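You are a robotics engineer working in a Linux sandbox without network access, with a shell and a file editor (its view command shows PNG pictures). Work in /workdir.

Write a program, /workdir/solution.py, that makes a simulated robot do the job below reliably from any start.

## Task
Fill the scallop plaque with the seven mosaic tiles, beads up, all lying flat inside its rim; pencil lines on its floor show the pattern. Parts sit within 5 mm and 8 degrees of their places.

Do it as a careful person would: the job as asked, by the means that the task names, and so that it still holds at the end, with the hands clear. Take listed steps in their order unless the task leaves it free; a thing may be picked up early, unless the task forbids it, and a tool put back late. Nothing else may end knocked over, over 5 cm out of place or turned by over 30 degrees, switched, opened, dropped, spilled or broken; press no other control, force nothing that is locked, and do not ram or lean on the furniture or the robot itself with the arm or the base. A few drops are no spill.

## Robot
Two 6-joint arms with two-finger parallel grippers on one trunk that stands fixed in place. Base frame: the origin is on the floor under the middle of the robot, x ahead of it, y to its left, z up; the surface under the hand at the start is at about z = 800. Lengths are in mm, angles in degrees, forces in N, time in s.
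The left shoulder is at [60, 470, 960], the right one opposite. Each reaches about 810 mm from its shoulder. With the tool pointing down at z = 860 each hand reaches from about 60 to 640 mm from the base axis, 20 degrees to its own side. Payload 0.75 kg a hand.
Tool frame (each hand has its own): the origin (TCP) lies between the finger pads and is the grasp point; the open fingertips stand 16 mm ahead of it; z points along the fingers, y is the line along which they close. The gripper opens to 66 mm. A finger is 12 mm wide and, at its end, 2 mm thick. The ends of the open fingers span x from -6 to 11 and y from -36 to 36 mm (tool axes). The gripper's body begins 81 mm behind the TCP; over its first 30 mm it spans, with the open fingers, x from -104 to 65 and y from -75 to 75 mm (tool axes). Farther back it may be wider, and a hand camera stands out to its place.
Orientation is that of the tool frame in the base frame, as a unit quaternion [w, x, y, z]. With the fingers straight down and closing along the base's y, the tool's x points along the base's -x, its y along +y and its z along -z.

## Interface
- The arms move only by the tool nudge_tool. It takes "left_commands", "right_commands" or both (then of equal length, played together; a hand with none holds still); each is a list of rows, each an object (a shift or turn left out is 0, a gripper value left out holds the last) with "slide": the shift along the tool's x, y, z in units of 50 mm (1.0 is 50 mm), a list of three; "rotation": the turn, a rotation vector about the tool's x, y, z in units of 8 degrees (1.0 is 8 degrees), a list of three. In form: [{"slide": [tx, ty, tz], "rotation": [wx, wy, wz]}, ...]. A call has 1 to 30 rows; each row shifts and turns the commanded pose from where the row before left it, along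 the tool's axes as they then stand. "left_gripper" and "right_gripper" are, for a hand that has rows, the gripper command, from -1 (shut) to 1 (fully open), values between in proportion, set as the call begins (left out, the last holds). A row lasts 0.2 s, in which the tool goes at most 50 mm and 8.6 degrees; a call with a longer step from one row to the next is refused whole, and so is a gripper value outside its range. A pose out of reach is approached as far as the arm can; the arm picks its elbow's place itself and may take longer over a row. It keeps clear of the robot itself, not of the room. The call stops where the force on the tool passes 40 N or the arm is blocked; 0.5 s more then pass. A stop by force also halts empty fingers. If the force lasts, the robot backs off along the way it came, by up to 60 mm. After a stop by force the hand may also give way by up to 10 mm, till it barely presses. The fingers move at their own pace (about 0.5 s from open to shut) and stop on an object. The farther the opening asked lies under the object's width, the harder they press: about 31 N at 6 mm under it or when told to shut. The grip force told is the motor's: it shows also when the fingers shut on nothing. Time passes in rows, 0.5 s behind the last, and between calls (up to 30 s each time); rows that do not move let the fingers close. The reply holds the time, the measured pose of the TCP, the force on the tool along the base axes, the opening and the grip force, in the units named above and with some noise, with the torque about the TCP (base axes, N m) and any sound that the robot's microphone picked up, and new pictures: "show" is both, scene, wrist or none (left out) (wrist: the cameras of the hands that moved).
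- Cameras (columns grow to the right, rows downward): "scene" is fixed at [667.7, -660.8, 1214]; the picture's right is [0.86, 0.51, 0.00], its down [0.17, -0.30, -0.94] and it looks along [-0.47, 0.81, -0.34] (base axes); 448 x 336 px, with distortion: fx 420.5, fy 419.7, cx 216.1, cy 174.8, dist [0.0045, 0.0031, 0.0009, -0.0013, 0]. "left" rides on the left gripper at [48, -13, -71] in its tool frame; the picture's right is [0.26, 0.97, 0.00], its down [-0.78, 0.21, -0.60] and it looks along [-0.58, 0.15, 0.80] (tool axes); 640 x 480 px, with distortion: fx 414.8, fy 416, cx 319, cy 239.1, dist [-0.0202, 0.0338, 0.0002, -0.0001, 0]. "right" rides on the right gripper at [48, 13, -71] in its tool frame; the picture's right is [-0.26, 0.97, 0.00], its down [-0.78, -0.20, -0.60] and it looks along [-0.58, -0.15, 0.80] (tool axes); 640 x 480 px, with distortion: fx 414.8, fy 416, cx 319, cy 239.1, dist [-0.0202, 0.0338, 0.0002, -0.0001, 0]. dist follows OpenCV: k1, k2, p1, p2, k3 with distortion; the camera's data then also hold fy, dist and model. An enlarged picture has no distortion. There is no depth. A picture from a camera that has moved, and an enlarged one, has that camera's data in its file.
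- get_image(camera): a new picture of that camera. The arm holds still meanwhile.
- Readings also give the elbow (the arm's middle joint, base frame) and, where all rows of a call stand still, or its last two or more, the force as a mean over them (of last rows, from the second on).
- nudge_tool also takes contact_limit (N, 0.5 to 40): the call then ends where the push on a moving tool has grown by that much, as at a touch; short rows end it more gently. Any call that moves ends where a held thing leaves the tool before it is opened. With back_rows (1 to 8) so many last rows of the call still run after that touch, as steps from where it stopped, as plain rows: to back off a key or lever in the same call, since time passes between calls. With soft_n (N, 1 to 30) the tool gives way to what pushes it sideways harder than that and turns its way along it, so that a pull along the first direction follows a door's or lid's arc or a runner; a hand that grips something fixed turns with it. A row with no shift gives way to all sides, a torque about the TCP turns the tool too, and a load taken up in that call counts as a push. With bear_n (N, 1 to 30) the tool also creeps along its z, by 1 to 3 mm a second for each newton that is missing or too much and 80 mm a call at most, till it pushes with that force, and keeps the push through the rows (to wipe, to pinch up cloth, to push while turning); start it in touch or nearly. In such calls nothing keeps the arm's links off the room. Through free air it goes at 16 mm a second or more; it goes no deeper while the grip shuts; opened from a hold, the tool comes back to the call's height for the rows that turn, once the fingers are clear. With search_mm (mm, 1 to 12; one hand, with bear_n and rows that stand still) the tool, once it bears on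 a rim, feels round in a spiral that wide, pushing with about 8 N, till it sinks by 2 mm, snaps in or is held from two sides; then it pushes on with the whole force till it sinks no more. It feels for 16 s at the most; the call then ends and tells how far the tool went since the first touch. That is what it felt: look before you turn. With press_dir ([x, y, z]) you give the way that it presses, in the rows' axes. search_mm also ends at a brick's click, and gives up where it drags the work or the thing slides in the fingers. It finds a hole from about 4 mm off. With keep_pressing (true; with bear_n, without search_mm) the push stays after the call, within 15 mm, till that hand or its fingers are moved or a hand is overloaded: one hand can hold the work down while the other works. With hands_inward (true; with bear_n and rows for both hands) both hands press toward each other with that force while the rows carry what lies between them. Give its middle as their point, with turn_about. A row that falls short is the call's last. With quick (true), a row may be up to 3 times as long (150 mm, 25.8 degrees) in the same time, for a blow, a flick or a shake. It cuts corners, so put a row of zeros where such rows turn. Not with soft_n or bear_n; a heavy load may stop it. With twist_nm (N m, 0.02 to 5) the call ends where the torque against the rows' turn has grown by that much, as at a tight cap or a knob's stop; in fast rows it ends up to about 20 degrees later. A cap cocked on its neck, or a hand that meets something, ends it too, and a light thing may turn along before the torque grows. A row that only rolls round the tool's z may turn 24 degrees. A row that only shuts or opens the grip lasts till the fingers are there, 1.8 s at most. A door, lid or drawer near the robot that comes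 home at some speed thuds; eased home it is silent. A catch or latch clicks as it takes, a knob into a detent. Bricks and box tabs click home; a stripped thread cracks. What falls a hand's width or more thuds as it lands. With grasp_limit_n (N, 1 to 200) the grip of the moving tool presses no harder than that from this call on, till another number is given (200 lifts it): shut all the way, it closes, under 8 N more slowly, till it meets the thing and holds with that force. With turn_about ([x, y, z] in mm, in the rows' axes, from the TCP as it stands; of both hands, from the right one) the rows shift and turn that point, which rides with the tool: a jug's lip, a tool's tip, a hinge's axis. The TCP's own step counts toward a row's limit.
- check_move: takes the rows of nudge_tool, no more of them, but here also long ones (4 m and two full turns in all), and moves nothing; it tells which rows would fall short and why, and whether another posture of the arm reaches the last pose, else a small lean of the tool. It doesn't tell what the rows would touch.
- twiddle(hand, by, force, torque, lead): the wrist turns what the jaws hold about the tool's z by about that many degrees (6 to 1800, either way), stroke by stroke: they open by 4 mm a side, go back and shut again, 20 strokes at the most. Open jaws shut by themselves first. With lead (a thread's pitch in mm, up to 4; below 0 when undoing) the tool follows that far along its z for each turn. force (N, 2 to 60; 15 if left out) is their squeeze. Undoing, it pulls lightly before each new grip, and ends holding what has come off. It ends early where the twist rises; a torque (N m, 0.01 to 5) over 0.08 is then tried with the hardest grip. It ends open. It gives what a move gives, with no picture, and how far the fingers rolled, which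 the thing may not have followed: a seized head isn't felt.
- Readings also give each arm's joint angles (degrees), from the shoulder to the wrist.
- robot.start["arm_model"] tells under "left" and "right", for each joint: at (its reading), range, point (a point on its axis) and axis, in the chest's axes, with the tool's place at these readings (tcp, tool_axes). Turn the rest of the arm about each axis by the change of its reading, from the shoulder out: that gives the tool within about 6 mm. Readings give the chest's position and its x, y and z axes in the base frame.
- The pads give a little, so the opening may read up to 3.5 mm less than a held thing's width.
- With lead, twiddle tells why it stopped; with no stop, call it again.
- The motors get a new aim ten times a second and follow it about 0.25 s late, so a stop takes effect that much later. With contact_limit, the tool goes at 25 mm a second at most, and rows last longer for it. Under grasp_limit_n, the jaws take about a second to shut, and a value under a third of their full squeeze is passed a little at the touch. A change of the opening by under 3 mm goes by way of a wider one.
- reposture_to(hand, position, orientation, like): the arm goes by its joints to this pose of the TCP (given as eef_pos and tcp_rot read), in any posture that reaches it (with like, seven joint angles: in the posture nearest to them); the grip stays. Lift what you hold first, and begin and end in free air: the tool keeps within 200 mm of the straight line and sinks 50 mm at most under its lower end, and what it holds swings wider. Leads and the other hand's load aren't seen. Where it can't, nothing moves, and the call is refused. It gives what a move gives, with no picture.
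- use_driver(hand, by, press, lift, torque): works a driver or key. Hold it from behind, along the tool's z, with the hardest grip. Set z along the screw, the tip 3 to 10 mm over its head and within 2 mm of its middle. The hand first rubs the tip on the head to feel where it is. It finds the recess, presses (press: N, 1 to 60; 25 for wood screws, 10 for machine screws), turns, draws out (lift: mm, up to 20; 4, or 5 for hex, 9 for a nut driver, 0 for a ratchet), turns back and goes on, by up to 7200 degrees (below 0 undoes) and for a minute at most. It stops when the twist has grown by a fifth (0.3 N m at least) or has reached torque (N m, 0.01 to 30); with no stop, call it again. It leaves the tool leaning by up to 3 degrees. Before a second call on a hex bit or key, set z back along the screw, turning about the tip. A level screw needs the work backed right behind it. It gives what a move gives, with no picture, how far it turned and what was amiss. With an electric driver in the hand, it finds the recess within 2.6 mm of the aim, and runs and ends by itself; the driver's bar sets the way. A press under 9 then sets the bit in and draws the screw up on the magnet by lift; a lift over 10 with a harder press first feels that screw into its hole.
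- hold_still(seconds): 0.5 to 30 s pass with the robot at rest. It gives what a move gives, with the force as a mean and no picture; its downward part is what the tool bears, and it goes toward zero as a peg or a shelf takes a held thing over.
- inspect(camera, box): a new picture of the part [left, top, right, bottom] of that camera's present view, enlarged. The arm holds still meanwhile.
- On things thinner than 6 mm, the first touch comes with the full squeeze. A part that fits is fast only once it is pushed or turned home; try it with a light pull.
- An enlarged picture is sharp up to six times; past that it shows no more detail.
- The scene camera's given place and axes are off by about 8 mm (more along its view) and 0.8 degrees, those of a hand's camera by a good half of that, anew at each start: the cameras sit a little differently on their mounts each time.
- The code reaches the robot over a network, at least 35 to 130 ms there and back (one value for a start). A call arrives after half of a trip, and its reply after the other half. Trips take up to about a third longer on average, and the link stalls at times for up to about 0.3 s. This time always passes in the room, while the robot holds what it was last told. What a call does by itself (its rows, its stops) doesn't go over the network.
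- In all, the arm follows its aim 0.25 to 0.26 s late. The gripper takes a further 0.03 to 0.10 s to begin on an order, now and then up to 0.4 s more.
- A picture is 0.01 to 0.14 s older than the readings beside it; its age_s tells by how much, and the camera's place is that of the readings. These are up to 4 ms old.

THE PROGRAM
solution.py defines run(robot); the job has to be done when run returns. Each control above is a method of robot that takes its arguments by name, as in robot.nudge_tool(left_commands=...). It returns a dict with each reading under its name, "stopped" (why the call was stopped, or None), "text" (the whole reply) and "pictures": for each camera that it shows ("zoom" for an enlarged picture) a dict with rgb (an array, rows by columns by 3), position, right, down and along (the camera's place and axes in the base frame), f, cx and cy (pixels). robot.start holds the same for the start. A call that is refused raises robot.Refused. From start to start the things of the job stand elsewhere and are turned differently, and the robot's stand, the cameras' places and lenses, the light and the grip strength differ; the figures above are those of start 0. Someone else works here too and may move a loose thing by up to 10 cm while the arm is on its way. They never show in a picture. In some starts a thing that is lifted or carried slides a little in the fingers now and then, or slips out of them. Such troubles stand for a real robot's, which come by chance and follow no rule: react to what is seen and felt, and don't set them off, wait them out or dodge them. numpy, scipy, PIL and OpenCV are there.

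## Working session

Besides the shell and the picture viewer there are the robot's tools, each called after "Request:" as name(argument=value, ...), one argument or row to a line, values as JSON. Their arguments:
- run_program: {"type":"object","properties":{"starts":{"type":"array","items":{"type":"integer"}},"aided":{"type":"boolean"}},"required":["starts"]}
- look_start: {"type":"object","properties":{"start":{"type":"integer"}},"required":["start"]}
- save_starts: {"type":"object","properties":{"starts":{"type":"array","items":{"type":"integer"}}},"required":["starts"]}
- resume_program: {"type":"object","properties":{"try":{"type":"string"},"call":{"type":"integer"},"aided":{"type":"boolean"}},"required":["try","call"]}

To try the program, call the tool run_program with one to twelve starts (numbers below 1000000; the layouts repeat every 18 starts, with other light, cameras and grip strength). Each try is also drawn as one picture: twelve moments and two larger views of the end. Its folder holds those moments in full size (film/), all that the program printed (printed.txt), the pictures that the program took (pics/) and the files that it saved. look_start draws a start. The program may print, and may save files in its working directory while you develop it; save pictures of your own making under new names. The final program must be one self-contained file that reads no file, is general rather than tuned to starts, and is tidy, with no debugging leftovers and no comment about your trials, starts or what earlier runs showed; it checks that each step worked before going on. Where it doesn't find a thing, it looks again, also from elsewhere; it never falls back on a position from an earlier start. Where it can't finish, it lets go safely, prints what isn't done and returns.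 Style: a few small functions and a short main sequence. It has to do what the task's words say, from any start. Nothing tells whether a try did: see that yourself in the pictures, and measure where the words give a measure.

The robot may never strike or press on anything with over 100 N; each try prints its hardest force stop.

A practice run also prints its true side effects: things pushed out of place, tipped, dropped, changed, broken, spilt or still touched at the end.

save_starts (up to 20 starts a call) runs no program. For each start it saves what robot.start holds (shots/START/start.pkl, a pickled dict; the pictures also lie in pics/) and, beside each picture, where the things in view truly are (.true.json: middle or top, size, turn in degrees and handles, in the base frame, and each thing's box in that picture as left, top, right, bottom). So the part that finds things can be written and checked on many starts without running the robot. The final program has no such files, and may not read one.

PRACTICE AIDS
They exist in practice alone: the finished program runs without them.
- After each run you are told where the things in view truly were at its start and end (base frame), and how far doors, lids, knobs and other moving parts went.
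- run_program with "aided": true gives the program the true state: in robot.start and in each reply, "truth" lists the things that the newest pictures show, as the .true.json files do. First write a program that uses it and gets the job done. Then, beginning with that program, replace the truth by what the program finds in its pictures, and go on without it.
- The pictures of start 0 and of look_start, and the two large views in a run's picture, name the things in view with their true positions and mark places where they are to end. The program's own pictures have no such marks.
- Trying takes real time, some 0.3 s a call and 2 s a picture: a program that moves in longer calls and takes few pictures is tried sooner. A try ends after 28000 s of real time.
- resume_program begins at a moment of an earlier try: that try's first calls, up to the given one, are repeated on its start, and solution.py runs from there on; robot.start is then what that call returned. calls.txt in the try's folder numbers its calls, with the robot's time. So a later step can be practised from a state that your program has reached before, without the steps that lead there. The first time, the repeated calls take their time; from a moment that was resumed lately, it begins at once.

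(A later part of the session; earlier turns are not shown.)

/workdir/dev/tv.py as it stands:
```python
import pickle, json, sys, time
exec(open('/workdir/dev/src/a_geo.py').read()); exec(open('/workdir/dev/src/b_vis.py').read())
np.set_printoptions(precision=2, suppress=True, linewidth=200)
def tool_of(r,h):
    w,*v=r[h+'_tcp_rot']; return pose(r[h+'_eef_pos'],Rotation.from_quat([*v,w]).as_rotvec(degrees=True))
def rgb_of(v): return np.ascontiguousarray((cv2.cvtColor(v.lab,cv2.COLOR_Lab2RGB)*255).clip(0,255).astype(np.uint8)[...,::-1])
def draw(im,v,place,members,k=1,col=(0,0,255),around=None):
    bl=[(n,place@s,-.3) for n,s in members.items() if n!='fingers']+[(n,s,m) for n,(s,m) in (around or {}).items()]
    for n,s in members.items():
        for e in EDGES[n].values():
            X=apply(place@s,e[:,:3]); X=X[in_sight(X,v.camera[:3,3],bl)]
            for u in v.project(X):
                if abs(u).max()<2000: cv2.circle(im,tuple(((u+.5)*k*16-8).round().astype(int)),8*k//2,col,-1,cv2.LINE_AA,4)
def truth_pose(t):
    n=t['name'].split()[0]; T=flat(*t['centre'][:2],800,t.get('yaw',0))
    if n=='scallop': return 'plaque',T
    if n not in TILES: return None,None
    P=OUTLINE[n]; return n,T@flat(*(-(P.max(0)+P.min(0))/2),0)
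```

```bash
cd /workdir/runs; for r in 020_start1 020_start4 020_start7 020_start10; do echo == $r; grep -E "DROP|TURN|RIGHTING|SETBACK|ROUTE" $r/trace.txt | grep -v "SETBACK.*not where" | cut -c1-190; done
```

```text
== 020_start1
[11 29] ROUTE yellow [455.  -30.9 793.3  -1.5   3.6 -56.6] 22 cost 8.6 left 165 24 None
[30 56] DROP yellow [543.9 205.3 900.4]
[32 58] SETBACK dropped
[46 81] TURN yellow
[54 99] RIGHTING yellow slope 123 misfits [2.  0.7 1.8 0.4] edge [ 587.8  202.   830.1 -130. ] left 35 90 release [513.   41.  839.4]
[78 134] ROUTE yellow [493.1  27.7 795.9  -1.6   2.7  -5.4] 26 cost 7.6 left 300 -17 None
[121 181] ROUTE teal [ 331.1 -114.6  802.2    3.6    1.8   89.5] 44 cost 9.0 right 315 -17 [270. 100. 800.   0.   0. 120.]
[154 229] ROUTE teal [272.1 102.6 804.8   0.3  -1.  119.9] 44 cost 2.9 left 150 0 None
[174 261] DROP teal [544.4 196.  900.3]
[176 263] SETBACK dropped
[190 286] TURN teal
[198 304] RIGHTING teal slope 124 misfits [2.6 1.9 1.5 0.8] edge [ 587.   155.8  839.5 -160. ] left 35 90 release [532.1  42.4 849.8]
[222 341] ROUTE teal [514.   33.5 797.8   0.4   3.4  78.2] 46 cost 10.6 left 240 -17 [270. 100. 800.   0.   0.  90.]
[256 386] ROUTE teal [272.3  96.2 799.8  -1.5   0.4  90.1] 46 cost 3.1 left 150 0 None
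[300 436] ROUTE blue [513.9 353.3 800.   -3.1   1.1  -9.4] 46 cost 2.4 left 0 0 None
[318 460] DROP blue [488.5 112.9 899.5]
[320 462] SETBACK dropped
[326 471] ROUTE blue [ 494.5   96.5  809.3  -18.8   29.4 -119.9] 51 cost 15.3 left 90 -30 None
[328 477] SETBACK the blue tile needs another grasp
[328 477] ROUTE blue [ 504.1   95.6  809.6  -21.6   30.3 -119.9] 51 cost 20.4 left 75 -35 [270. 100. 800.   0.   0. 180.]
[361 519] ROUTE blue [ 271.9   94.5  809.5    0.5   -2.3 -179.6] 51 cost 2.7 left 30 0 None
[380 542] DROP blue [536.6 203.7 894.2]
[382 545] SETBACK dropped
[388 553] ROUTE blue [521.2 203.5 813.   -3.8   1.1 -97.2] 51 cost 3.1 left 330 0 None
[431 596] ROUTE purple [334.1  10.3 800.7   1.7   2.6 106.6] 110 cost 2.7 left 135 0 None
[449 621] DROP purple [542.6 219.3 899.4]
[451 624] SETBACK dropped
[465 646] TURN purple
[473 666] RIGHTING purple slope 138 misfits [6.4 9.  5.9 9. ] edge [ 590.4  253.1  802.5 -125. ] left 35 90 release [532.1  42.4 843.3]
[497 701] ROUTE purple [541.5  21.4 788.9  -0.8   3.3  20. ] 116 cost 12.9 left 300 -24 [290. -20. 800.  -0.  -0. -90.]
[529 744] ROUTE purple [289.9 -22.5 806.7  -0.6  -0.4 -89.7] 116 cost 2.4 left 105 0 None
[573 792] ROUTE orange [511.7 434.2 812.1  -5.    0.3 -55.7] 146 cost 2.0 left 30 0 None
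[591 816] DROP orange [537.3 214.8 894.3]
[593 819] SETBACK dropped
[607 840] TURN orange
[615 859] RIGHTING orange slope 122 misfits [2.1 0.7 1.5 0.9] edge [ 589.7  257.8  833.1 -140. ] left 35 90 release [532.1 362.4 848.2]
[639 893] ROUTE orange [530.8 335.2 797.5  -1.6   1.5  24.3] 149 cost 3.3 left 330 0 None
[682 941] ROUTE green [303.  208.  804.3   2.3   3.5 152.4] 167 cost 2.7 left 90 0 None
[700 964] DROP green [521.1 260.  896. ]
[702 967] SETBACK dropped
[708 976] ROUTE green [ 530.9  273.4  800.5   -2.6   -1.2 -105.8] 166 cost 2.6 left 30 0 None
[726 1001] DROP green [380.7 245.6 903.1]
[728 1004] SETBACK dropped
[740 1022] ROUTE green [394.4 229.3 796.  -15.8 -23.9 -84.1] 163 cost 3.2 left 150 0 None
[752 1046] TURN green
[761 1062] ROUTE green [378.2 261.3 817.7 -32.3 -37.6 -83.6] 151 cost 5.1 left 345 0 None
[770 1080] ROUTE green [370.3 263.6 801.  -13.5 -17.9 -82.9] 151 cost 5.6 left 75 0 None
[813 1131] ROUTE pink [351.9 363.7 798.9  -0.5   3.1  76.1] 192 cost 3.9 left 345 0 None
[831 1159] DROP pink [536.3 222.7 895.9]
[833 1162] SETBACK dropped
[848 1187] TURN pink
[857 1208] SETBACK it does not show how the pink tile lies
[868 1222] TURN pink
[876 1238] SETBACK it does not show how the pink tile lies
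[887 1254] TURN pink
[895 1270] SETBACK it does not show how the pink tile lies
[908 1296] TURN pink
[918 1322] SETBACK it does not show how the pink tile lies
[929 1339] TURN pink
[937 1357] SETBACK it does not show how the pink tile lies
[950 1381] TURN pink
[958 1399] SETBACK it does not show how the pink tile lies
[969 1414] TURN pink
[977 1430] SETBACK it does not show how the pink tile lies
[988 1448] TURN pink
[996 1466] SETBACK it does not show how the pink tile lies
[1007 1480] TURN pink
[1015 1496] SETBACK it does not show how the pink tile lies
[1026 1512] TURN pink
[1034 1529] SETBACK it does not show how the pink tile lies
[1047 1554] TURN pink
[1055 1571] SETBACK it does not show how the pink tile lies
[1066 1588] TURN pink
[1074 1604] SETBACK it does not show how the pink tile lies
== 020_start4
[13 29] ROUTE yellow [ 255.1 -171.6  794.9    0.4    1.9  -62.3] 30 cost 4.4 right 165 -9 None
[32 56] DROP yellow [370.8  -3.8 897.7]
[34 59] SETBACK dropped
[49 82] TURN yellow
[57 101] RIGHTING yellow slope 180 misfits [0.1 0.6 0.1 0.4] edge [ 401.4  -28.   831.  -105. ] right 35 90 release [450.6 -76.9 858.7]
[90 151] TURN yellow
[98 168] RIGHTING yellow slope 122 misfits [0.1 0.2 0.1 0.2] edge [468.7 -90.4 828.4 -25. ] right 15 90 release [ 450.6 -156.9  839. ]
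[122 204] ROUTE yellow [ 460.8 -140.2  799.8   -0.5    2.7 -133.6] 31 cost 5.0 right 270 17 None
[169 258] ROUTE teal [ 383.5 -269.2  794.8   -2.2   -1.3  -53.3] 66 cost 8.7 right 90 0 [250. -80. 800.   0.   0. -30.]
[202 307] ROUTE teal [253.1 -77.3 803.    0.9  -0.2 -29.9] 66 cost 4.7 left 315 -9 None
[222 337] DROP teal [400.1  46.5 900.2]
[224 340] SETBACK dropped
[240 367] TURN teal
[249 387] RIGHTING teal slope 124 misfits [1.2 1.2 0.9 1.3] edge [ 453.5   61.8  833.4 -160. ] left 35 90 release [473.    1.  849.8]
[273 420] ROUTE teal [457.4 -16.7 794.8   0.1   2.7  52.1] 89 cost 9.1 left 30 24 None
[318 473] ROUTE blue [ 395.9  255.1  806.3   -5.5    0.2 -158.6] 110 cost 3.1 left 30 0 None
[336 499] DROP blue [397.   38.8 896.5]
[338 502] SETBACK dropped
[354 533] TURN blue
[364 552] ROUTE blue [408.   36.3 810.9 -35.2  35.2 -84.9] 110 cost 15.3 left 30 -24 None
[409 605] ROUTE purple [ 350.1 -110.9  797.1    3.9   -0.2  132.5] 170 cost 8.1 right 240 0 [ 270.  -80.  800.   -0.   -0. -150.]
[443 656] ROUTE purple [ 271.6  -77.7  801.8    0.6    0.7 -150. ] 170 cost 3.8 left 90 -9 None
[463 685] DROP purple [335.4 170.6 897.7]
[465 688] SETBACK dropped
[479 709] TURN purple
[487 725] RIGHTING purple slope 127 misfits [1.6 0.5 0.4 0.7] edge [351.1 238.7 834.8 -80. ] left 35 90 release [433.  241.  852.2]
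[511 761] ROUTE purple [407.5 229.8 795.8  -0.9   1.    7.2] 171 cost 3.5 left 15 0 None
[554 810] ROUTE orange [465.3 344.6 788.1   1.    4.3  90.7] 213 cost 2.9 left 0 0 None
[572 839] DROP orange [382.9  15.5 898.2]
[574 842] SETBACK dropped
[589 865] TURN orange
[598 888] RIGHTING orange slope 127 misfits [6.1 0.7 0.5 0.2] edge [ 439.2   -3.3  840.2 -105. ] right 35 90 release [489.  -57.  854.2]
[625 930] ROUTE orange [ 493.6  -33.6  808.5   -0.3    3.2 -147.5] 216 cost 7.1 right 165 -17 None
[668 980] ROUTE green [482.1 110.6 796.    1.    4.   44.9] 242 cost 4.0 left 45 9 None
[687 1010] DROP green [399.2 108.7 899.6]
[689 1013] SETBACK dropped
[704 1043] TURN green
[713 1069] RIGHTING green slope 138 misfits [0.8 0.6 0.6 0.8] edge [ 443.2  119.   829.7 -140. ] left 35 90 release [473.   21.  848.7]
[751 1135] TURN green
[753 1139] SETBACK the green tile is nowhere to be seen
[767 1164] TURN green
[769 1166] SETBACK the green tile is nowhere to be seen
[783 1197] TURN green
[792 1219] RIGHTING green slope 180 misfits [0.9 1.1 0.6 0.5] edge [ 318.    61.6  840.2 -120. ] left 35 90 release [273.1 -80.6 851.8]
[804 1236] SETBACK the fingers missed the edge of the green tile
[830 1284] ROUTE orange [354.9  42.4 816.9  -2.9  -0.  -69.1] 238 cost 2.3 left 60 0 None
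[853 1322] ROUTE orange [354.6  40.8 809.8  -6.8  -2.  -69.5] 231 cost 3.2 left 300 0 None
[858 1334] ROUTE blue [321.1  33.8 817.1  -2.5   1.4 -66.3] 231 cost 2.3 left 315 0 None
[924 1434] ROUTE purple [344.6 108.1 795.4   1.3   6.9 -70.3] 222 cost 3.8 left 135 0 None
[937 1460] ROUTE purple [340.3 110.5 780.3   3.1  11.6 -69. ] 217 cost 3.9 left 300 0 None
[994 1525] ROUTE pink [238.3 285.7 800.3   1.1   3.   71.8] 249 cost 3.5 left 315 0 None
[1012 1569] DROP pink [342.5 149.4 895.7]
[1014 1572] SETBACK dropped
[1029 1598] ROUTE pink [334.5 163.3 794.2 -17.7 -14.6 -81.1] 263 cost 3.2 left 30 0 None
[1038 1618] ROUTE pink [335.2 164.1 794.6 -18.  -14.2 -80.7] 258 cost 3.5 left 105 0 None
[1042 1627] ROUTE pink [335.1 159.8 800.3 -17.9 -14.2 -80.3] 253 cost 5.3 left 150 0 None
[1062 1662] DROP pink [311.  160.1 896.9]
[1064 1664] SETBACK dropped
[1085 1707] TURN pink
[1094 1729] RIGHTING pink slope 136 misfits [0.5 0.3 0.3 0.3] edge [ 329.4  192.3  835.8 -100. ] left 35 90 release [313.  281.  856.7]
[1128 1794] ROUTE pink [ 278.   271.7  797.5   -3.1   -1.4 -167.4] 260 cost 5.5 left 255 0 None
[1240 1924] SETBACK the pink tile does not go in
[1263 1961] ROUTE pink [251.1 196.6 803.1  -0.8  -0.7 -29.8] 260 cost 5.5 left 345 0 None
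[1322 2043] ROUTE orange [372.1  11.8 765.5 -15.9  12.4  42.7] 265 cost 5.9 left 255 9 None
[1335 2072] ROUTE orange [362.8  20.3 808.3  -3.9  -0.5 -67.1] 269 cost 3.9 left 105 0 None
== 020_start7
[14 34] ROUTE yellow [ 263.5 -157.7  794.7    1.1   -2.7  173.1] 13 cost 4.1 right 330 0 None
[32 62] DROP yellow [440.6 -23.5 900.9]
[34 65] SETBACK dropped
[47 87] ROUTE yellow [463.9   2.5 800.8  -6.5  28.3 -27.1] 20 cost 16.5 left 330 -35 None
[51 93] ROUTE yellow [461.5  -4.8 804.3  -8.4  27.4 -26.2] 17 cost 17.0 right 75 -35 [ 450. -120.  800.    0.    0.    0.]
[84 141] ROUTE yellow [ 450.8 -118.4  804.8    0.6   -0.    -0.2] 17 cost 3.1 right 345 0 None
[103 170] DROP yellow [346.2 -23.  902.9]
[105 173] SETBACK dropped
[111 180] ROUTE yellow [344.7 -15.9 825.3   1.5   0.8 -22.7] 28 cost 4.3 right 135 0 None
[154 230] ROUTE teal [ 308.9 -235.2  779.2    3.5   -0.2  -70.5] 39 cost 4.7 right 90 -9 None
[171 252] SETBACK the right arm was stopped: stopped in row 12 (right hand): the held thing left the tool; the commanded pose is now the measured one
[177 258] ROUTE teal [350.9 -75.4 802.8   1.5   2.2 -37.1] 38 cost 5.3 right 210 17 None
[195 282] DROP teal [330.2 -42.1 898.3]
[197 285] SETBACK dropped
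[214 320] TURN teal
[223 346] RIGHTING teal slope 124 misfits [0.8 0.9 1.  0.9] edge [309.8 -47.  837.5 175. ] left 35 90 release [273.1 -60.6 849.8]
[248 385] ROUTE teal [287.7 -55.1 795.6   2.2  -1.   16.6] 40 cost 3.8 left 255 -9 None
[291 433] ROUTE blue [415.7 270.1 797.2   2.2   2.3 -54.9] 72 cost 6.6 left 330 -17 None
[309 460] DROP blue [373.5  95.1 903.5]
[311 464] SETBACK dropped
[317 471] ROUTE blue [371.6 129.9 795.4   2.6   0.7 -16.7] 70 cost 8.7 left 105 24 None
[335 496] DROP blue [425.6 105.3 904.7]
[337 500] SETBACK dropped
[351 521] TURN blue
[359 540] RIGHTING blue slope 180 misfits [0.1 0.1 0.1 0.1] edge [ 441.9  125.1  831.2 -100. ] left 35 90 release [433.  241.  862.4]
[387 579] ROUTE blue [423.4 250.2 797.6   2.3  -1.6  53.8] 70 cost 8.8 left 180 24 None
[430 630] ROUTE purple [ 371.3 -200.1  797.6    2.9   -1.2   70.2] 120 cost 7.8 right 30 0 [250.  40. 800.   0.   0. -30.]
[464 684] ROUTE purple [251.7  41.6 803.6   0.8  -0.2 -30.2] 120 cost 3.1 left 45 0 None
[484 713] DROP purple [419.7 104.3 901.6]
[486 715] SETBACK dropped
[500 736] TURN purple
[508 756] RIGHTING purple slope 127 misfits [0.7 0.7 0.8 0.4] edge [429.1 146.8 832.2  95. ] left 35 -90 release [430.6 216.9 845.3]
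[533 795] ROUTE purple [ 372.6  251.2  797.3    0.6    3.  -112.7] 121 cost 4.4 left 345 0 None
[576 845] ROUTE orange [464.3 382.  802.1   3.3  -0.9  81. ] 150 cost 5.9 left 345 -17 None
[594 871] DROP orange [325.2  41.  899.5]
[596 875] SETBACK dropped
[611 903] TURN orange
[619 920] RIGHTING orange slope 125 misfits [2.3 0.1 0.1 0.2] edge [248.6  13.1 836.6  30. ] left 35 -90 release [247.6  77.9 848.7]
[644 961] ROUTE orange [271.8  97.  796.4   3.1   0.5 -83. ] 153 cost 7.3 left 120 17 None
[688 1014] ROUTE green [309.9 192.3 800.5   1.4   2.  -84.4] 192 cost 3.7 left 30 -9 None
[706 1042] DROP green [442.3 101.3 903.5]
[708 1045] SETBACK dropped
[722 1068] TURN green
[730 1086] RIGHTING green slope 132 misfits [0.4 0.5 0.5 0.4] edge [463.3 158.1 836.6 -20. ] left 15 -90 release [409.  237.  851.5]
[754 1120] ROUTE green [421.4 258.4 799.6  -0.   -4.3 174.7] 196 cost 6.6 left 270 0 None
[795 1177] ROUTE pink [244.7 332.8 809.6   2.6  -1.   74.3] 233 cost 4.3 left 315 -9 None
[799 1190] ROUTE pink [244.7 334.9 796.1   3.8  -0.2  74.2] 225 cost 5.7 left 0 -9 None
[817 1214] DROP pink [409.6 104.7 905. ]
[819 1216] SETBACK dropped
[825 1227] ROUTE pink [400.9 133.6 795.8   1.8   1.1 -19.1] 223 cost 5.3 left 270 -9 None
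[843 1253] DROP pink [332.9  69.6 900.1]
[845 1256] SETBACK dropped
[861 1290] TURN pink
[869 1309] RIGHTING pink slope 138 misfits [0.6 0.7 0.5 0.4] edge [266.1  89.1 831.4  35. ] left 35 -90 release [309.  137.  848.2]
[893 1345] ROUTE pink [325.4 159.6 799.5   2.9  -1.4   8.4] 212 cost 5.8 left 195 17 None
== 020_start10
[11 22] ROUTE yellow [ 385.2 -225.   804.8   -1.5    0.4   66.6] 27 cost 8.6 right 30 0 [330. -40. 800.   0.   0. -30.]
[46 71] ROUTE yellow [331.7 -37.1 800.6   0.9  -0.2 -30.2] 27 cost 4.0 left 330 -9 None
[66 100] DROP yellow [492.9 106.2 901.5]
[68 102] SETBACK dropped
[84 134] TURN yellow
[92 151] RIGHTING yellow slope 123 misfits [9.  2.2 9.  1.4] edge [ 506.4   88.8  827.3 -170. ] left 35 90 release [532.1   2.4 839.4]
[102 167] SETBACK the fingers missed the edge of the yellow tile
[120 191] TURN yellow
[128 209] RIGHTING yellow slope 123 misfits [7.3 2.5 7.8 2.4] edge [ 511.    88.1  832.7 -165. ] left 35 90 release [552.1  22.4 839.4]
[138 224] SETBACK the fingers missed the edge of the yellow tile
[156 245] TURN yellow
[166 271] RIGHTING yellow slope 122 misfits [1.3 1.6 1.8 9. ] edge [ 488.5  115.6  855.  -175. ] left 35 90 release [532.1   2.4 839. ]
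[176 284] SETBACK the fingers missed the edge of the yellow tile
[194 309] TURN yellow
[202 328] RIGHTING yellow slope 123 misfits [1.  9.  2.9 9. ] edge [ 509.5   95.5  855.  -170. ] left 35 90 release [512.1 -17.6 839.4]
[212 340] SETBACK the fingers missed the edge of the yellow tile
[220 347] ROUTE teal [ 535.8 -163.3  802.3   -1.5   -0.5  -40.2] 54 cost 9.3 right 105 -9 [330. -40. 800.  -0.  -0. -90.]
[257 399] ROUTE teal [331.3 -37.7 799.8   1.    0.3 -89.9] 54 cost 4.3 left 75 -9 None
[277 427] DROP teal [450.6  34.6 913.3]
[279 430] SETBACK dropped
[295 463] TURN teal
[304 488] RIGHTING teal slope 124 misfits [2.3 1.5 1.4 1.5] edge [518.1 -27.6 836.6 160. ] left 35 90 release [333.1 -40.6 849.8]
[340 548] ROUTE teal [290.2 -55.2 812.   -2.5   2.7  28.6] 81 cost 5.5 left 330 0 None
[390 605] ROUTE blue [602.8 120.8 799.6  -3.8   4.4  24.4] 84 cost 11.1 left 105 24 [290. -40. 800.   0.   0. -60.]
[422 652] ROUTE blue [290.7 -43.  811.1  -0.8  -0.8 -60.3] 84 cost 2.9 left 0 0 None
[441 674] DROP blue [411.8 210.3 889.3]
[443 677] SETBACK dropped
[457 698] ROUTE blue [369.3 241.2 775.9   1.7  -5.  -31.5] 73 cost 3.2 left 60 0 None
[470 724] TURN blue
[479 743] RIGHTING blue slope 133 misfits [0.3 0.7 0.4 0.7] edge [420.9 238.7 843.8  25. ] left 35 -90 release [547.6  17.9 856.2]
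[489 758] SETBACK the fingers missed the edge of the blue tile
[507 783] TURN blue
[515 799] RIGHTING blue slope 119 misfits [3.1 1.6 2.1 1.4] edge [404.7 293.6 833.3 -45. ] left 25 90 release [472.1 -37.6 845.4]
[548 849] ROUTE blue [460.3 -47.  812.7  -4.    1.8 -24.2] 77 cost 9.3 left 135 24 None
[592 900] ROUTE purple [ 404.4 -127.8  802.4   -0.6   -0.5 -121.7] 147 cost 7.5 right 165 0 [ 350.  -40.  800.   -0.   -0. -120.]
[626 946] ROUTE purple [ 351.8  -37.8  800.3    0.6    0.3 -119.9] 147 cost 3.5 left 90 -9 None
[646 973] DROP purple [469.3  41.7 913.5]
[648 976] SETBACK dropped
[663 1002] TURN purple
[671 1016] RIGHTING purple slope 133 misfits [0.5 0.4 0.5 0.5] edge [463.3  14.2 838.1 105. ] left 35 -90 release [387.6 -62.1 857.1]
[705 1071] ROUTE purple [389.8 -88.3 804.3  -5.6   1.2 -29.2] 145 cost 7.9 left 135 17 None
[749 1124] ROUTE orange [ 499.8  342.4  805.5   -2.7   -3.7 -117.3] 162 cost 2.6 left 30 0 None
[767 1150] DROP orange [405.4  14.5 908.1]
[769 1152] SETBACK dropped
[785 1185] TURN orange
[794 1207] RIGHTING orange slope 144 misfits [9.  4.2 2.6 9. ] edge [ 396.   -49.5  837.1 -155. ] right 35 -90 release [433.1 -99.4 848.2]
[804 1220] SETBACK the fingers missed the edge of the orange tile
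[823 1250] TURN orange
[832 1274] RIGHTING orange slope 105 misfits [0.8 9.  2.3 9. ] edge [ 374.5  -56.3  920.7 -120. ] right 15 90 release [349.  -97.  854.2]
[842 1286] SETBACK the fingers missed the edge of the orange tile
[863 1324] TURN orange
[873 1350] RIGHTING orange slope 180 misfits [3.5 4.1 9.  9. ] edge [400.8 -66.6 801.3 -95. ] right 35 90 release [409.  -97.  854.2]
[883 1363] SETBACK the fingers missed the edge of the orange tile
[905 1401] TURN orange
[913 1418] RIGHTING orange slope 180 misfits [4.2 2.1 9.  9. ] edge [401.1 -64.4 804.7 -80. ] right 35 90 release [369.  -97.  851.1]
[924 1435] SETBACK the fingers missed the edge of the orange tile
[933 1445] ROUTE green [552.4 206.8 791.8  -3.9   2.8  24.3] 181 cost 3.2 left 15 0 None
[952 1475] DROP green [440.3  25.9 910.6]
[954 1477] SETBACK dropped
[970 1512] ROUTE green [ 435.   -20.   807.4   -4.8   -2.1 -116.4] 189 cost 5.5 left 75 -17 None
[988 1535] DROP green [480.7 163.3 896.5]
[990 1538] SETBACK dropped
[1006 1576] TURN green
[1014 1598] RIGHTING green slope 131 misfits [0.6 0.7 2.2 0.7] edge [556.3 174.6 846.1 150. ] left 25 90 release [553.  261.  851.4]
[1025 1615] SETBACK the fingers missed the edge of the green tile
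[1044 1648] TURN green
[1054 1677] RIGHTING green slope 131 misfits [0.6 1.2 1.2 0.2] edge [565.2 186.  843.2 145. ] left 25 -90 release [550.6 196.9 851.4]
[1064 1690] SETBACK the fingers missed the edge of the green tile
[1085 1731] TURN green
[1094 1752] SETBACK the green tile lies overturned out of reach
[1106 1774] TURN green
[1115 1796] SETBACK the green tile lies overturned out of reach
[1116 1796] ROUTE pink [383.  342.8 793.   -3.6   2.9   7.1] 207 cost 3.3 left 0 0 None
[1134 1821] DROP pink [460.3 187.3 893.6]
[1136 1824] SETBACK dropped
[1150 1848] ROUTE pink [446.1 167.3 821.5  -8.2  -4.3 -95.6] 209 cost 3.0 left 90 0 None
[1168 1872] DROP pink [490.7  89.5 903.9]
[1170 1874] SETBACK dropped
[1184 1901] TURN pink
[1192 1919] SETBACK it does not show how the pink tile lies
[1204 1943] TURN pink
[1213 1964] RIGHTING pink slope 60 misfits [1.5 1.8 1.6 4.4] edge [483.1  79.4 841.9 -15. ] left -15 -90 release [547.6  17.9 856.7]
[1223 1977] SETBACK the left arm was stopped: stopped in row 4 (left hand): the held thing left the tool; the commanded pose is now the measured one
[1242 2008] TURN pink
[1252 2033] RIGHTING pink slope 105 misfits [0.9 3.3 0.8 1.7] edge [502.5  87.7 849.3 -20. ] left -5 -90 release [550.6 156.9 856.7]
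[1284 2077] ROUTE pink [568.1 139.4 812.   -5.3  -2.7 -55.6] 199 cost 5.7 left 165 17 None
[1329 2127] ROUTE orange [411.   -2.6 814.2 -12.6 -13.3 174.1] 221 cost 5.2 left 105 -9 None
[1341 2155] TURN orange
[1349 2170] RIGHTING orange slope 125 misfits [0.4 0.3 1.1 1.1] edge [399.3  11.  845.6  30. ] left 25 -90 release [407.6 -82.1 848.7]
[1359 2182] SETBACK the left arm does not reach there
```

```bash
cd /workdir/dev; awk '/^\[(8[4-9]|9[0-9]|10[0-2]) /' ../runs/020_start10/trace.txt | cut -c1-170; python3 ov.py 020_start10 4 86 88 90 92 94 96 100 102 plain
```

```text
[84 134] TURN yellow
[85 137]       step l [ 441.1  161.3 1060.2] err [-0.4 -0.9 -0.1] [ 0.2  0.2 -0.2] bias [0.08, 0.13, -0.22, -0.02, 0.06, 0.01] 65.9
[86 137]  OVER yellow [513.5  93.1 820.8] slope 122 dir 5 misfit 0.3
[86 137] SETBACK the yellow tile is not where it was
[87 142]       step l [487.1  86.  979.6] err [-0.2  0.5 -1.8] [-0.2  0.2  0. ] bias [0.06, 0.16, -0.33, 0.04, 0.13, 0.02] 65.9
[88 142]  OVER yellow [506.3  99.3 810. ] slope 122 dir 5 misfit 0.6
[88 142] SETBACK the yellow tile is not where it was
[89 147]       step l [441.8 116.5 967.9] err [-0.1  0.5  0.8] [-0.2  0.   0.1] bias [0.04, 0.21, -0.37, 0.07, 0.16, 0.02] 65.9
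[90 147]  OVER yellow [512.1 102.9 817. ] slope 122 dir 10 misfit 0.1
[90 147] SETBACK the yellow tile is not where it was
[91 151]       step l [510.2 110.2 981.7] err [-0.9  1.5  0.1] [ 0.3  0.  -0.3] bias [0.04, 0.25, -0.43, 0.03, 0.13, -0.03] 65.9
[92 151]  OVER yellow [511.  100.7 818.5] slope 122 dir 5 misfit 0.2
[92 151] SETBACK the yellow tile is not where it was
[92 151] RIGHTING yellow slope 123 misfits [9.  2.2 9.  1.4] edge [ 506.4   88.8  827.3 -170. ] left 35 90 release [532.1   2.4 839.4]
[93 158]       step l [497.2 110.5 948.1] err [ 0.1 -0.8 -0.3] [-0.4  0.1  0.5] bias [0.04, 0.21, -0.37, 0.07, 0.11, 0.07] 65.9
[94 158]  OVER yellow [506.3 103.5 816.7] slope 122 dir 10 misfit 0.2
[95 160]       step l [487.6 116.1 950.8] err [ 0.5 -0.7 -0.2] [-0.2  0.   0.1] bias [0.03, 0.19, -0.33, 0.1, 0.11, 0.08] 65.9
[96 160]  OVER yellow [504.5 106.5 820.2] slope 122 dir 10 misfit 0.3
[97 162]       step l [472.4  90.9 884.6] err [ 0.  -1.   0.9] [-0.1 -0.1  0.3] bias [0.06, 0.16, -0.26, 0.09, 0.05, 0.14] 54.1
[98 164]       step l [486.5  93.4 864.1] err [ 2.1  0.9 -0.6] [ 0.3  0.2 -0. ] bias [0.01, 0.1, -0.16, 0.13, 0.01, 0.02] 54.1
[99 165]       step l [495.   94.9 851.8] err [ 0.4  1.6 -0.3] [ 0.1  0.2 -0. ] bias [-0.03, 0.12, -0.2, 0.16, 0.02, -0.03] 54.1
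[102 167]       grip 0 0.0
[102 167] SETBACK the fingers missed the edge of the yellow tile
```

View /workdir/dev/v.png

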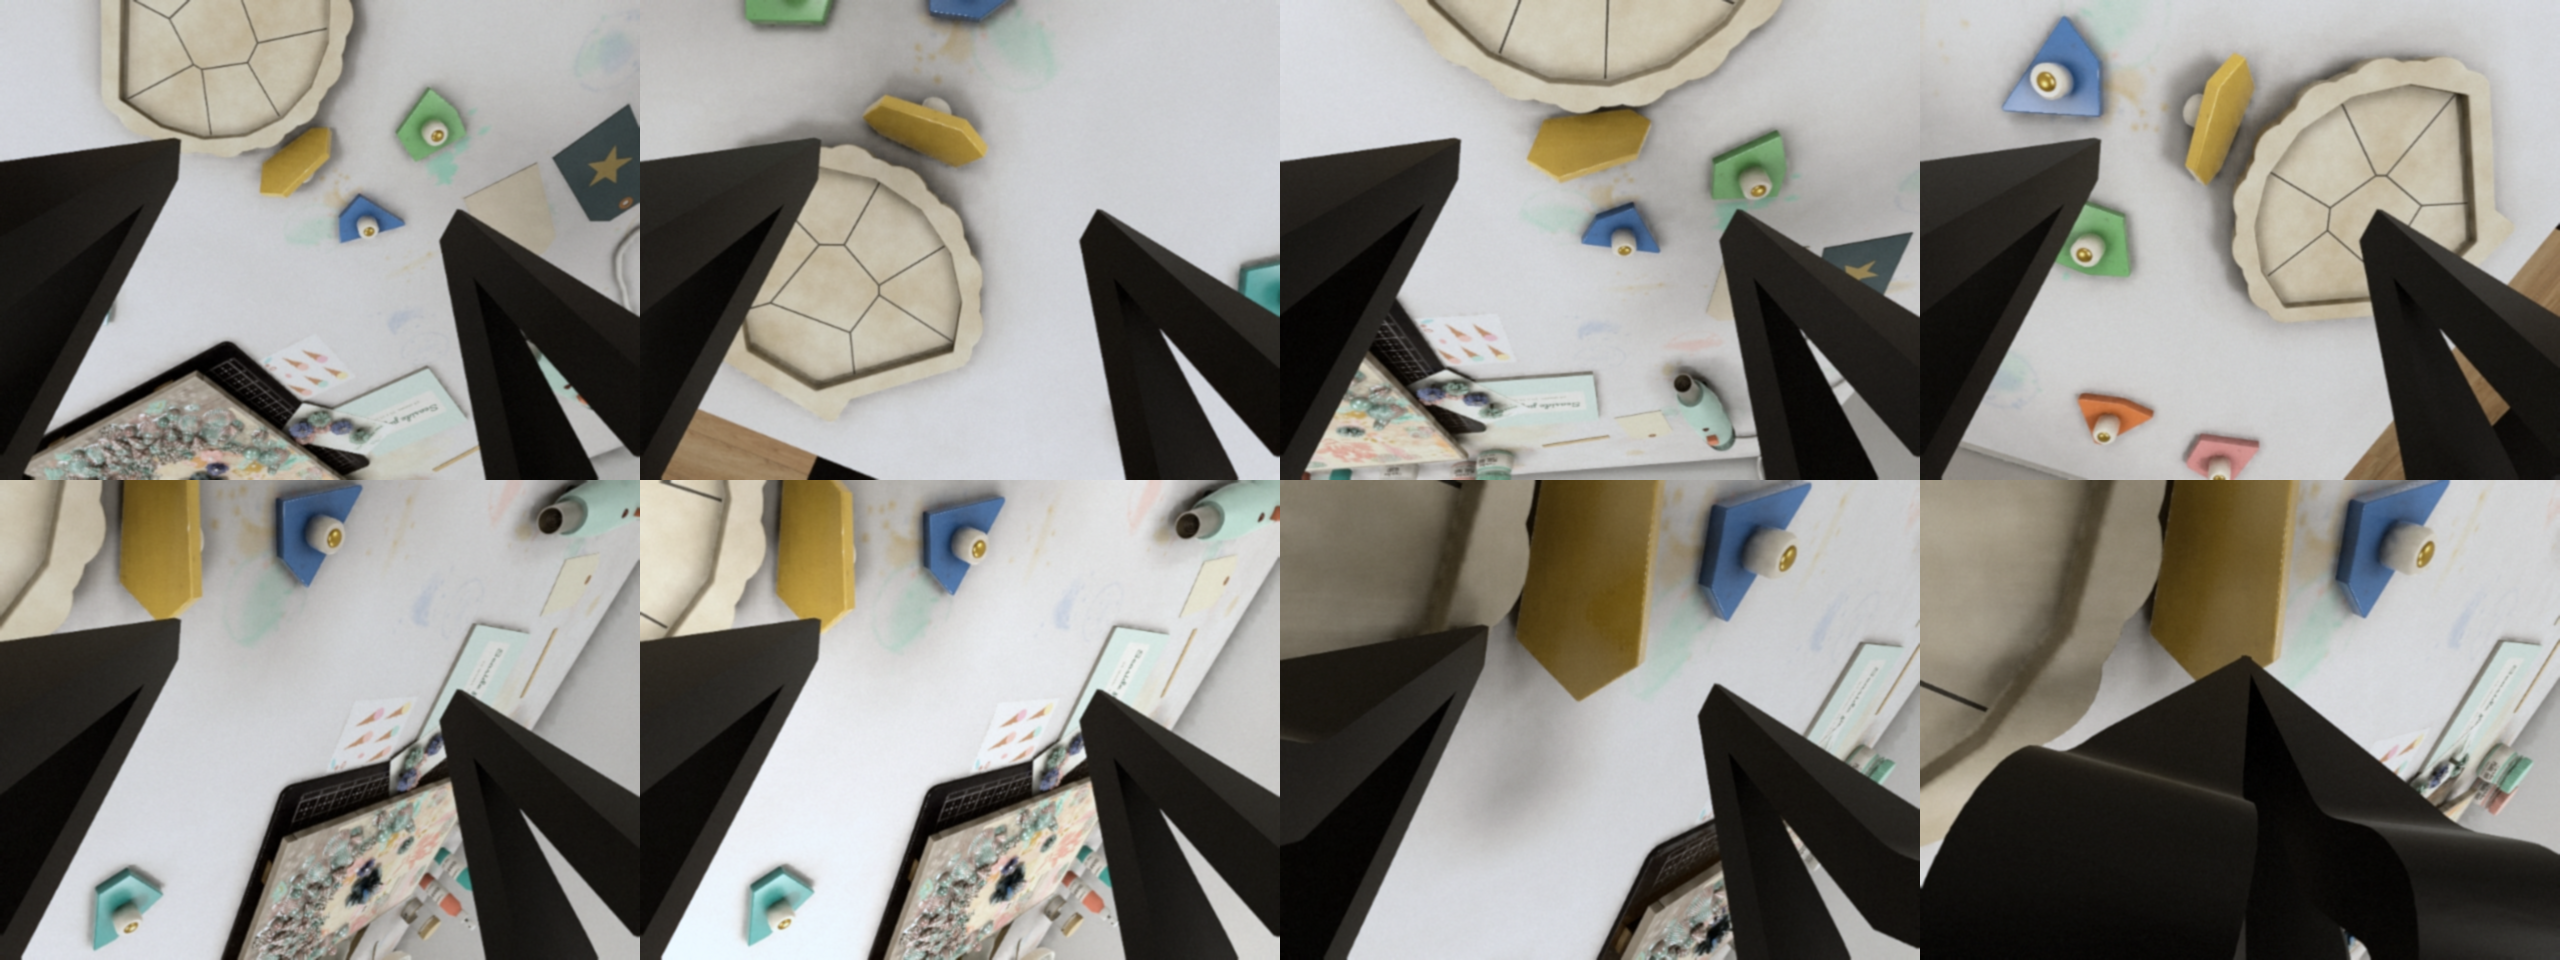

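```bash
cd /workdir/dev; for rg in 470,489 785,804 1006,1025 1044,1064; do awk -v r=$rg 'BEGIN{split(r,a,",")} {n=substr($1,2)+0} n>=a[1]&&n<=a[2]' ../runs/020_start10/trace.txt | grep -v "not where" | cut -c1-130; done; python3 ov.py 020_start10 4 481 483 487 489 788 790 792 794 1016 1018 1023 1025 plain
```

```text
[470 724] TURN blue
[471 728]       step r [ 330. -470. 1040.] err [-2.5  0.  -1.8] [ 0.1  0.2 -0.2] bias [-0.03, -0.03, 0.14, -0.01, -0.15, -0.07] 65
[472 730]       step l [ 369.8  240.9 1071.2] err [-1.3 -1.3 -1.1] [-0.3 -0.   0. ] bias [0.02, 0.24, -0.23, -0.05, -0.03, -0.08] 
[473 730]  OVER blue [390.3 238.7 816.9] slope 133 dir 25 misfit 0.3
[474 734]       step l [386.8 232.6 981.7] err [0.7 0.3 0.9] [-0.4  0.1  0.4] bias [-0.04, 0.24, -0.19, 0.03, -0.05, -0.07] 65.9
[475 734]  OVER blue [383.3 242.3 814.8] slope 133 dir 25 misfit 0.7
[476 739]       step l [390.4 242.3 981.7] err [ 0.3  0.1 -0.4] [ 0.1  0.1 -0. ] bias [-0.04, 0.21, -0.16, 0.02, -0.08, -0.08] 65.
[477 739]  OVER blue [392.6 244.7 819. ] slope 133 dir 25 misfit 0.4
[478 743]       step l [389.1 250.8 981.7] err [ 0.  -0.3  0.4] [-0.   0.1 -0.2] bias [-0.05, 0.19, -0.12, 0.05, -0.13, -0.13] 65.
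[479 743]  OVER blue [390.4 245.2 821.4] slope 133 dir 30 misfit 0.7
[479 743] RIGHTING blue slope 133 misfits [0.3 0.7 0.4 0.7] edge [420.9 238.7 843.8  25. ] left 35 -90 release [547.6  17.9 856.2]
[480 749]       step l [416.  261.7 964.6] err [ 1.2  1.5 -0. ] [ 0.1 -0.2  0.2] bias [-0.09, 0.2, -0.12, 0.02, -0.1, -0.12] 65.9
[481 749]  OVER blue [396.7 243.7 822.7] slope 133 dir 25 misfit 0.3
[482 751]       step l [423.3 253.6 936.5] err [-0.2  0.7  0.5] [0.2 0.1 0. ] bias [-0.09, 0.21, -0.12, -0.0, -0.13, -0.1] 65.9
[483 751]  OVER blue [396.2 245.3 822.5] slope 133 dir 25 misfit 0.3
[484 753]       step l [450.2 245.9 879. ] err [0.6 1.  0.7] [ 0.3 -0.4  0. ] bias [-0.09, 0.26, -0.15, -0.07, -0.09, -0.08] 54.1
[485 755]       step l [437.2 239.8 858.5] err [ 0.6  0.3 -1. ] [ 0.2 -0.2 -0. ] bias [-0.09, 0.26, -0.14, -0.13, -0.05, -0.07] 54
[486 756]       step l [429.4 236.2 846.2] err [ 0.7 -0.1 -0.2] [ 0.2 -0.1  0. ] bias [-0.08, 0.26, -0.09, -0.16, -0.06, -0.03] 54
[489 758]       grip 0 0.0
[489 758] SETBACK the fingers missed the edge of the blue tile
[785 1185] TURN orange
[786 1190]       step l [ 369.4   24.1 1069.3] err [-1.6 -0.4 -0.1] [0.2 0.1 0.1] bias [-0.17, 0.35, -0.62, 0.13, 0.14, -0.18] 65.
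[787 1190]  OVER orange [380.8 -49.  820.1] slope 125 dir 15 misfit 1.2
[788 1192]       step l [354.4 -42.  979.6] err [-3.   0.2  1.2] [ 0.1  0.4 -0. ] bias [-0.13, 0.39, -0.63, 0.19, 0.06, -0.17] 65.
[789 1192]  OVER orange [382.1 -39.8 817. ] slope 125 dir 20 misfit 0.9
[790 1198]       step l [ 330.  470. 1040.] err [2.2 2.2 1.7] [ 0.  -0.2 -0.1] bias [-0.22, 0.34, -0.52, 0.19, 0.04, -0.29] 65.9
[791 1202]       step r [385.6 -45.7 981.7] err [2.8 0.2 0.4] [ 0.2 -0.4 -0.1] bias [-0.2, -0.17, 0.54, 0.02, -0.38, -0.21] 65.9
[792 1202]  OVER orange [399.3 -38.9 813.7] slope 125 dir 15 misfit 0.3
[793 1207]       step r [388.4 -79.5 976.5] err [ 0.6 -1.7 -0.2] [-0.1  0.1 -0.2] bias [-0.16, -0.15, 0.49, 0.01, -0.37, -0.22] 65
[794 1207]  OVER orange [403.  -35.4 814.2] slope 125 dir 15 misfit 0.4
[794 1207] RIGHTING orange slope 144 misfits [9.  4.2 2.6 9. ] edge [ 396.   -49.5  837.1 -155. ] right 35 -90 release [433.1 -99.
[795 1210]       step r [400.9 -72.6 958. ] err [-0.5 -1.9 -0.5] [-0.4  0.2  0.1] bias [-0.15, -0.12, 0.45, -0.03, -0.43, -0.11] 6
[796 1210]  OVER orange [401.1 -31.  816.9] slope 125 dir 15 misfit 0.1
[797 1212]       step r [396.9 -69.5 942.3] err [-0.4 -1.2 -0.1] [-0.1  0.3  0.5] bias [-0.1, -0.08, 0.41, -0.19, -0.41, 0.14] 65.
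[798 1212]  OVER orange [401.1 -30.8 817.3] slope 125 dir 15 misfit 0.1
[799 1214]       step r [368.7 -61.  885.8] err [ 0.9 -1.4 -0.1] [0.  0.1 0.4] bias [-0.03, -0.04, 0.35, -0.27, -0.31, 0.3] 54.1
[800 1216]       step r [381.7 -54.9 865.3] err [ 0.9 -1.2 -1. ] [-0.3  0.   0.3] bias [0.01, -0.05, 0.33, -0.3, -0.29, 0.42] 54.1
[801 1217]       step r [389.5 -51.3 853. ] err [ 0.5 -0.5  0.2] [-0.1  0.  -0.1] bias [0.02, -0.05, 0.34, -0.31, -0.31, 0.44] 54.
[804 1220]       grip 0 0.0
[804 1220] SETBACK the fingers missed the edge of the orange tile
[1006 1576] TURN green
[1007 1580]       step l [ 427.7  214.6 1060.2] err [-0.9  0.7 -0.4] [ 0.  -0.3 -0. ] bias [-0.21, 0.15, -0.03, 0.18, -0.23, -0.21
[1008 1580]  OVER green [573.6 170.4 826.3] slope 131 dir 155 misfit 0.6
[1009 1586]       step l [560.  194.1 979.6] err [-0.5  1.3 -2. ] [ 0.3  0.1 -0.1] bias [-0.21, 0.15, -0.1, 0.13, -0.21, -0.24] 65
[1010 1586]  OVER green [578.9 173.3 825.2] slope 131 dir 150 misfit 0.7
[1011 1592]       step l [545.6 231.1 967.9] err [ 0.1  0.3 -0.3] [ 0.1 -0.1 -0.2] bias [-0.21, 0.15, -0.11, 0.11, -0.2, -0.27] 65
[1012 1592]  OVER green [583.6 167.4 812.1] slope 45 dir -25 misfit 0.8
[1013 1598]       step l [577.3 196.9 979.6] err [ 0.7 -0.  -0.6] [-0.  -0.1  0.1] bias [-0.22, 0.14, -0.12, 0.1, -0.15, -0.27] 65
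[1014 1598]  OVER green [579.7 172.3 826.3] slope 131 dir 150 misfit 0.7
[1014 1598] RIGHTING green slope 131 misfits [0.6 0.7 2.2 0.7] edge [556.3 174.6 846.1 150. ] left 25 90 release [553.  261.  851.
[1016 1606]       step l [581.5 186.6 966. ] err [-0.6 -0.6  0.1] [-0.   0.1 -0.1] bias [-0.21, 0.14, -0.1, 0.12, -0.19, -0.28] 65
[1017 1606]  OVER green [577.7 168.8 822.5] slope 131 dir 155 misfit 1.4
[1018 1607]       step l [573.5 180.  935.2] err [0.2 1.1 0.4] [-0.1 -0.  -0.1] bias [-0.24, 0.16, -0.12, 0.15, -0.18, -0.33] 65.9
[1019 1607]  OVER green [578.1 170.7 819.6] slope 131 dir 150 misfit 0.9
[1020 1610]       step l [537.9 179.3 877.6] err [-1.6 -0.   1.2] [-0.1  0.1 -0.2] bias [-0.23, 0.22, -0.19, 0.21, -0.19, -0.39] 5
[1021 1611]       step l [547.  174.  854.9] err [-2.2  0.5 -0.8] [ 0.1  0.2 -0.2] bias [-0.23, 0.27, -0.29, 0.23, -0.18, -0.43] 5
[1022 1613]       step l [552.5 170.9 841.3] err [-0.8  0.3  0.4] [-0.1  0.2 -0.1] bias [-0.23, 0.29, -0.3, 0.34, -0.22, -0.51] 54
[1025 1615]       grip 0 0.0
[1025 1615] SETBACK the fingers missed the edge of the green tile
[1044 1648] TURN green
[1045 1655]       step r [ 330. -470. 1040.] err [ 0.  -0.4 -0.4] [-0.   0.3  0.2] bias [-0.01, -0.09, 0.45, -0.05, -0.46, 0.19] 6
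[1046 1658]       step l [ 482.8  228.2 1045.5] err [2.9 0.6 0.1] [-0.3 -0.2  0.4] bias [-0.39, 0.13, -0.01, 0.23, -0.3, -0.5] 65.
[1047 1658]  OVER green [588.4 176.3 828.3] slope 131 dir 145 misfit 0.6
[1048 1663]       step l [581.3 202.7 979.6] err [ 0.1 -1.  -0.4] [ 0.  -0.   0.2] bias [-0.37, 0.12, 0.0, 0.21, -0.28, -0.44] 65.
[1049 1663]  OVER green [590.8 181.2 827.7] slope 131 dir 140 misfit 1.1
[1051 1672]       step l [564.7 174.3 979.6] err [-1.3 -1.4  0.9] [-0.5 -0.   0.2] bias [-0.35, 0.18, -0.07, 0.27, -0.22, -0.36] 6
[1052 1672]  OVER green [584.5 177.8 819.3] slope 131 dir 140 misfit 0.9
[1053 1677]       step l [520.3 195.2 967.9] err [-0.3 -0.2 -0. ] [ 0.1  0.1 -0.4] bias [-0.35, 0.17, -0.06, 0.28, -0.24, -0.45] 6
[1054 1677]  OVER green [588.3 181.6 823.3] slope 131 dir 145 misfit 0.2
[1054 1677] RIGHTING green slope 131 misfits [0.6 1.2 1.2 0.2] edge [565.2 186.  843.2 145. ] left 25 -90 release [550.6 196.9 851
[1055 1681]       step l [565.  158.1 963.1] err [-1.4 -0.6 -0.6] [-0.   0.3 -0.2] bias [-0.34, 0.17, -0.07, 0.33, -0.29, -0.49] 6
[1056 1681]  OVER green [587.2 182.4 819.1] slope 131 dir 140 misfit 0.5
[1057 1682]       step l [564.3 165.2 931.5] err [ 0.3 -0.9 -0.1] [-0.2  0.2  0.2] bias [-0.34, 0.14, -0.01, 0.38, -0.31, -0.45] 6
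[1058 1682]  OVER green [588.3 186.5 820.9] slope 131 dir 145 misfit 0.4
[1059 1685]       step l [552.4 203.5 878.8] err [-0.9 -0.9  1.2] [-0.   0.1 -0.1] bias [-0.32, 0.17, -0.01, 0.39, -0.35, -0.45] 5
[1060 1686]       step l [561.  197.4 856.2] err [-1.4  0.5 -0.7] [0.1 0.  0. ] bias [-0.32, 0.2, -0.09, 0.39, -0.32, -0.45] 53.8
[1061 1688]       step l [566.2 193.8 842.6] err [-1.4 -0.1 -0.2] [ 0.1  0.1 -0.1] bias [-0.32, 0.22, -0.14, 0.4, -0.33, -0.45] 53
[1064 1690]       grip 0 0.0
[1064 1690] SETBACK the fingers missed the edge of the green tile
```

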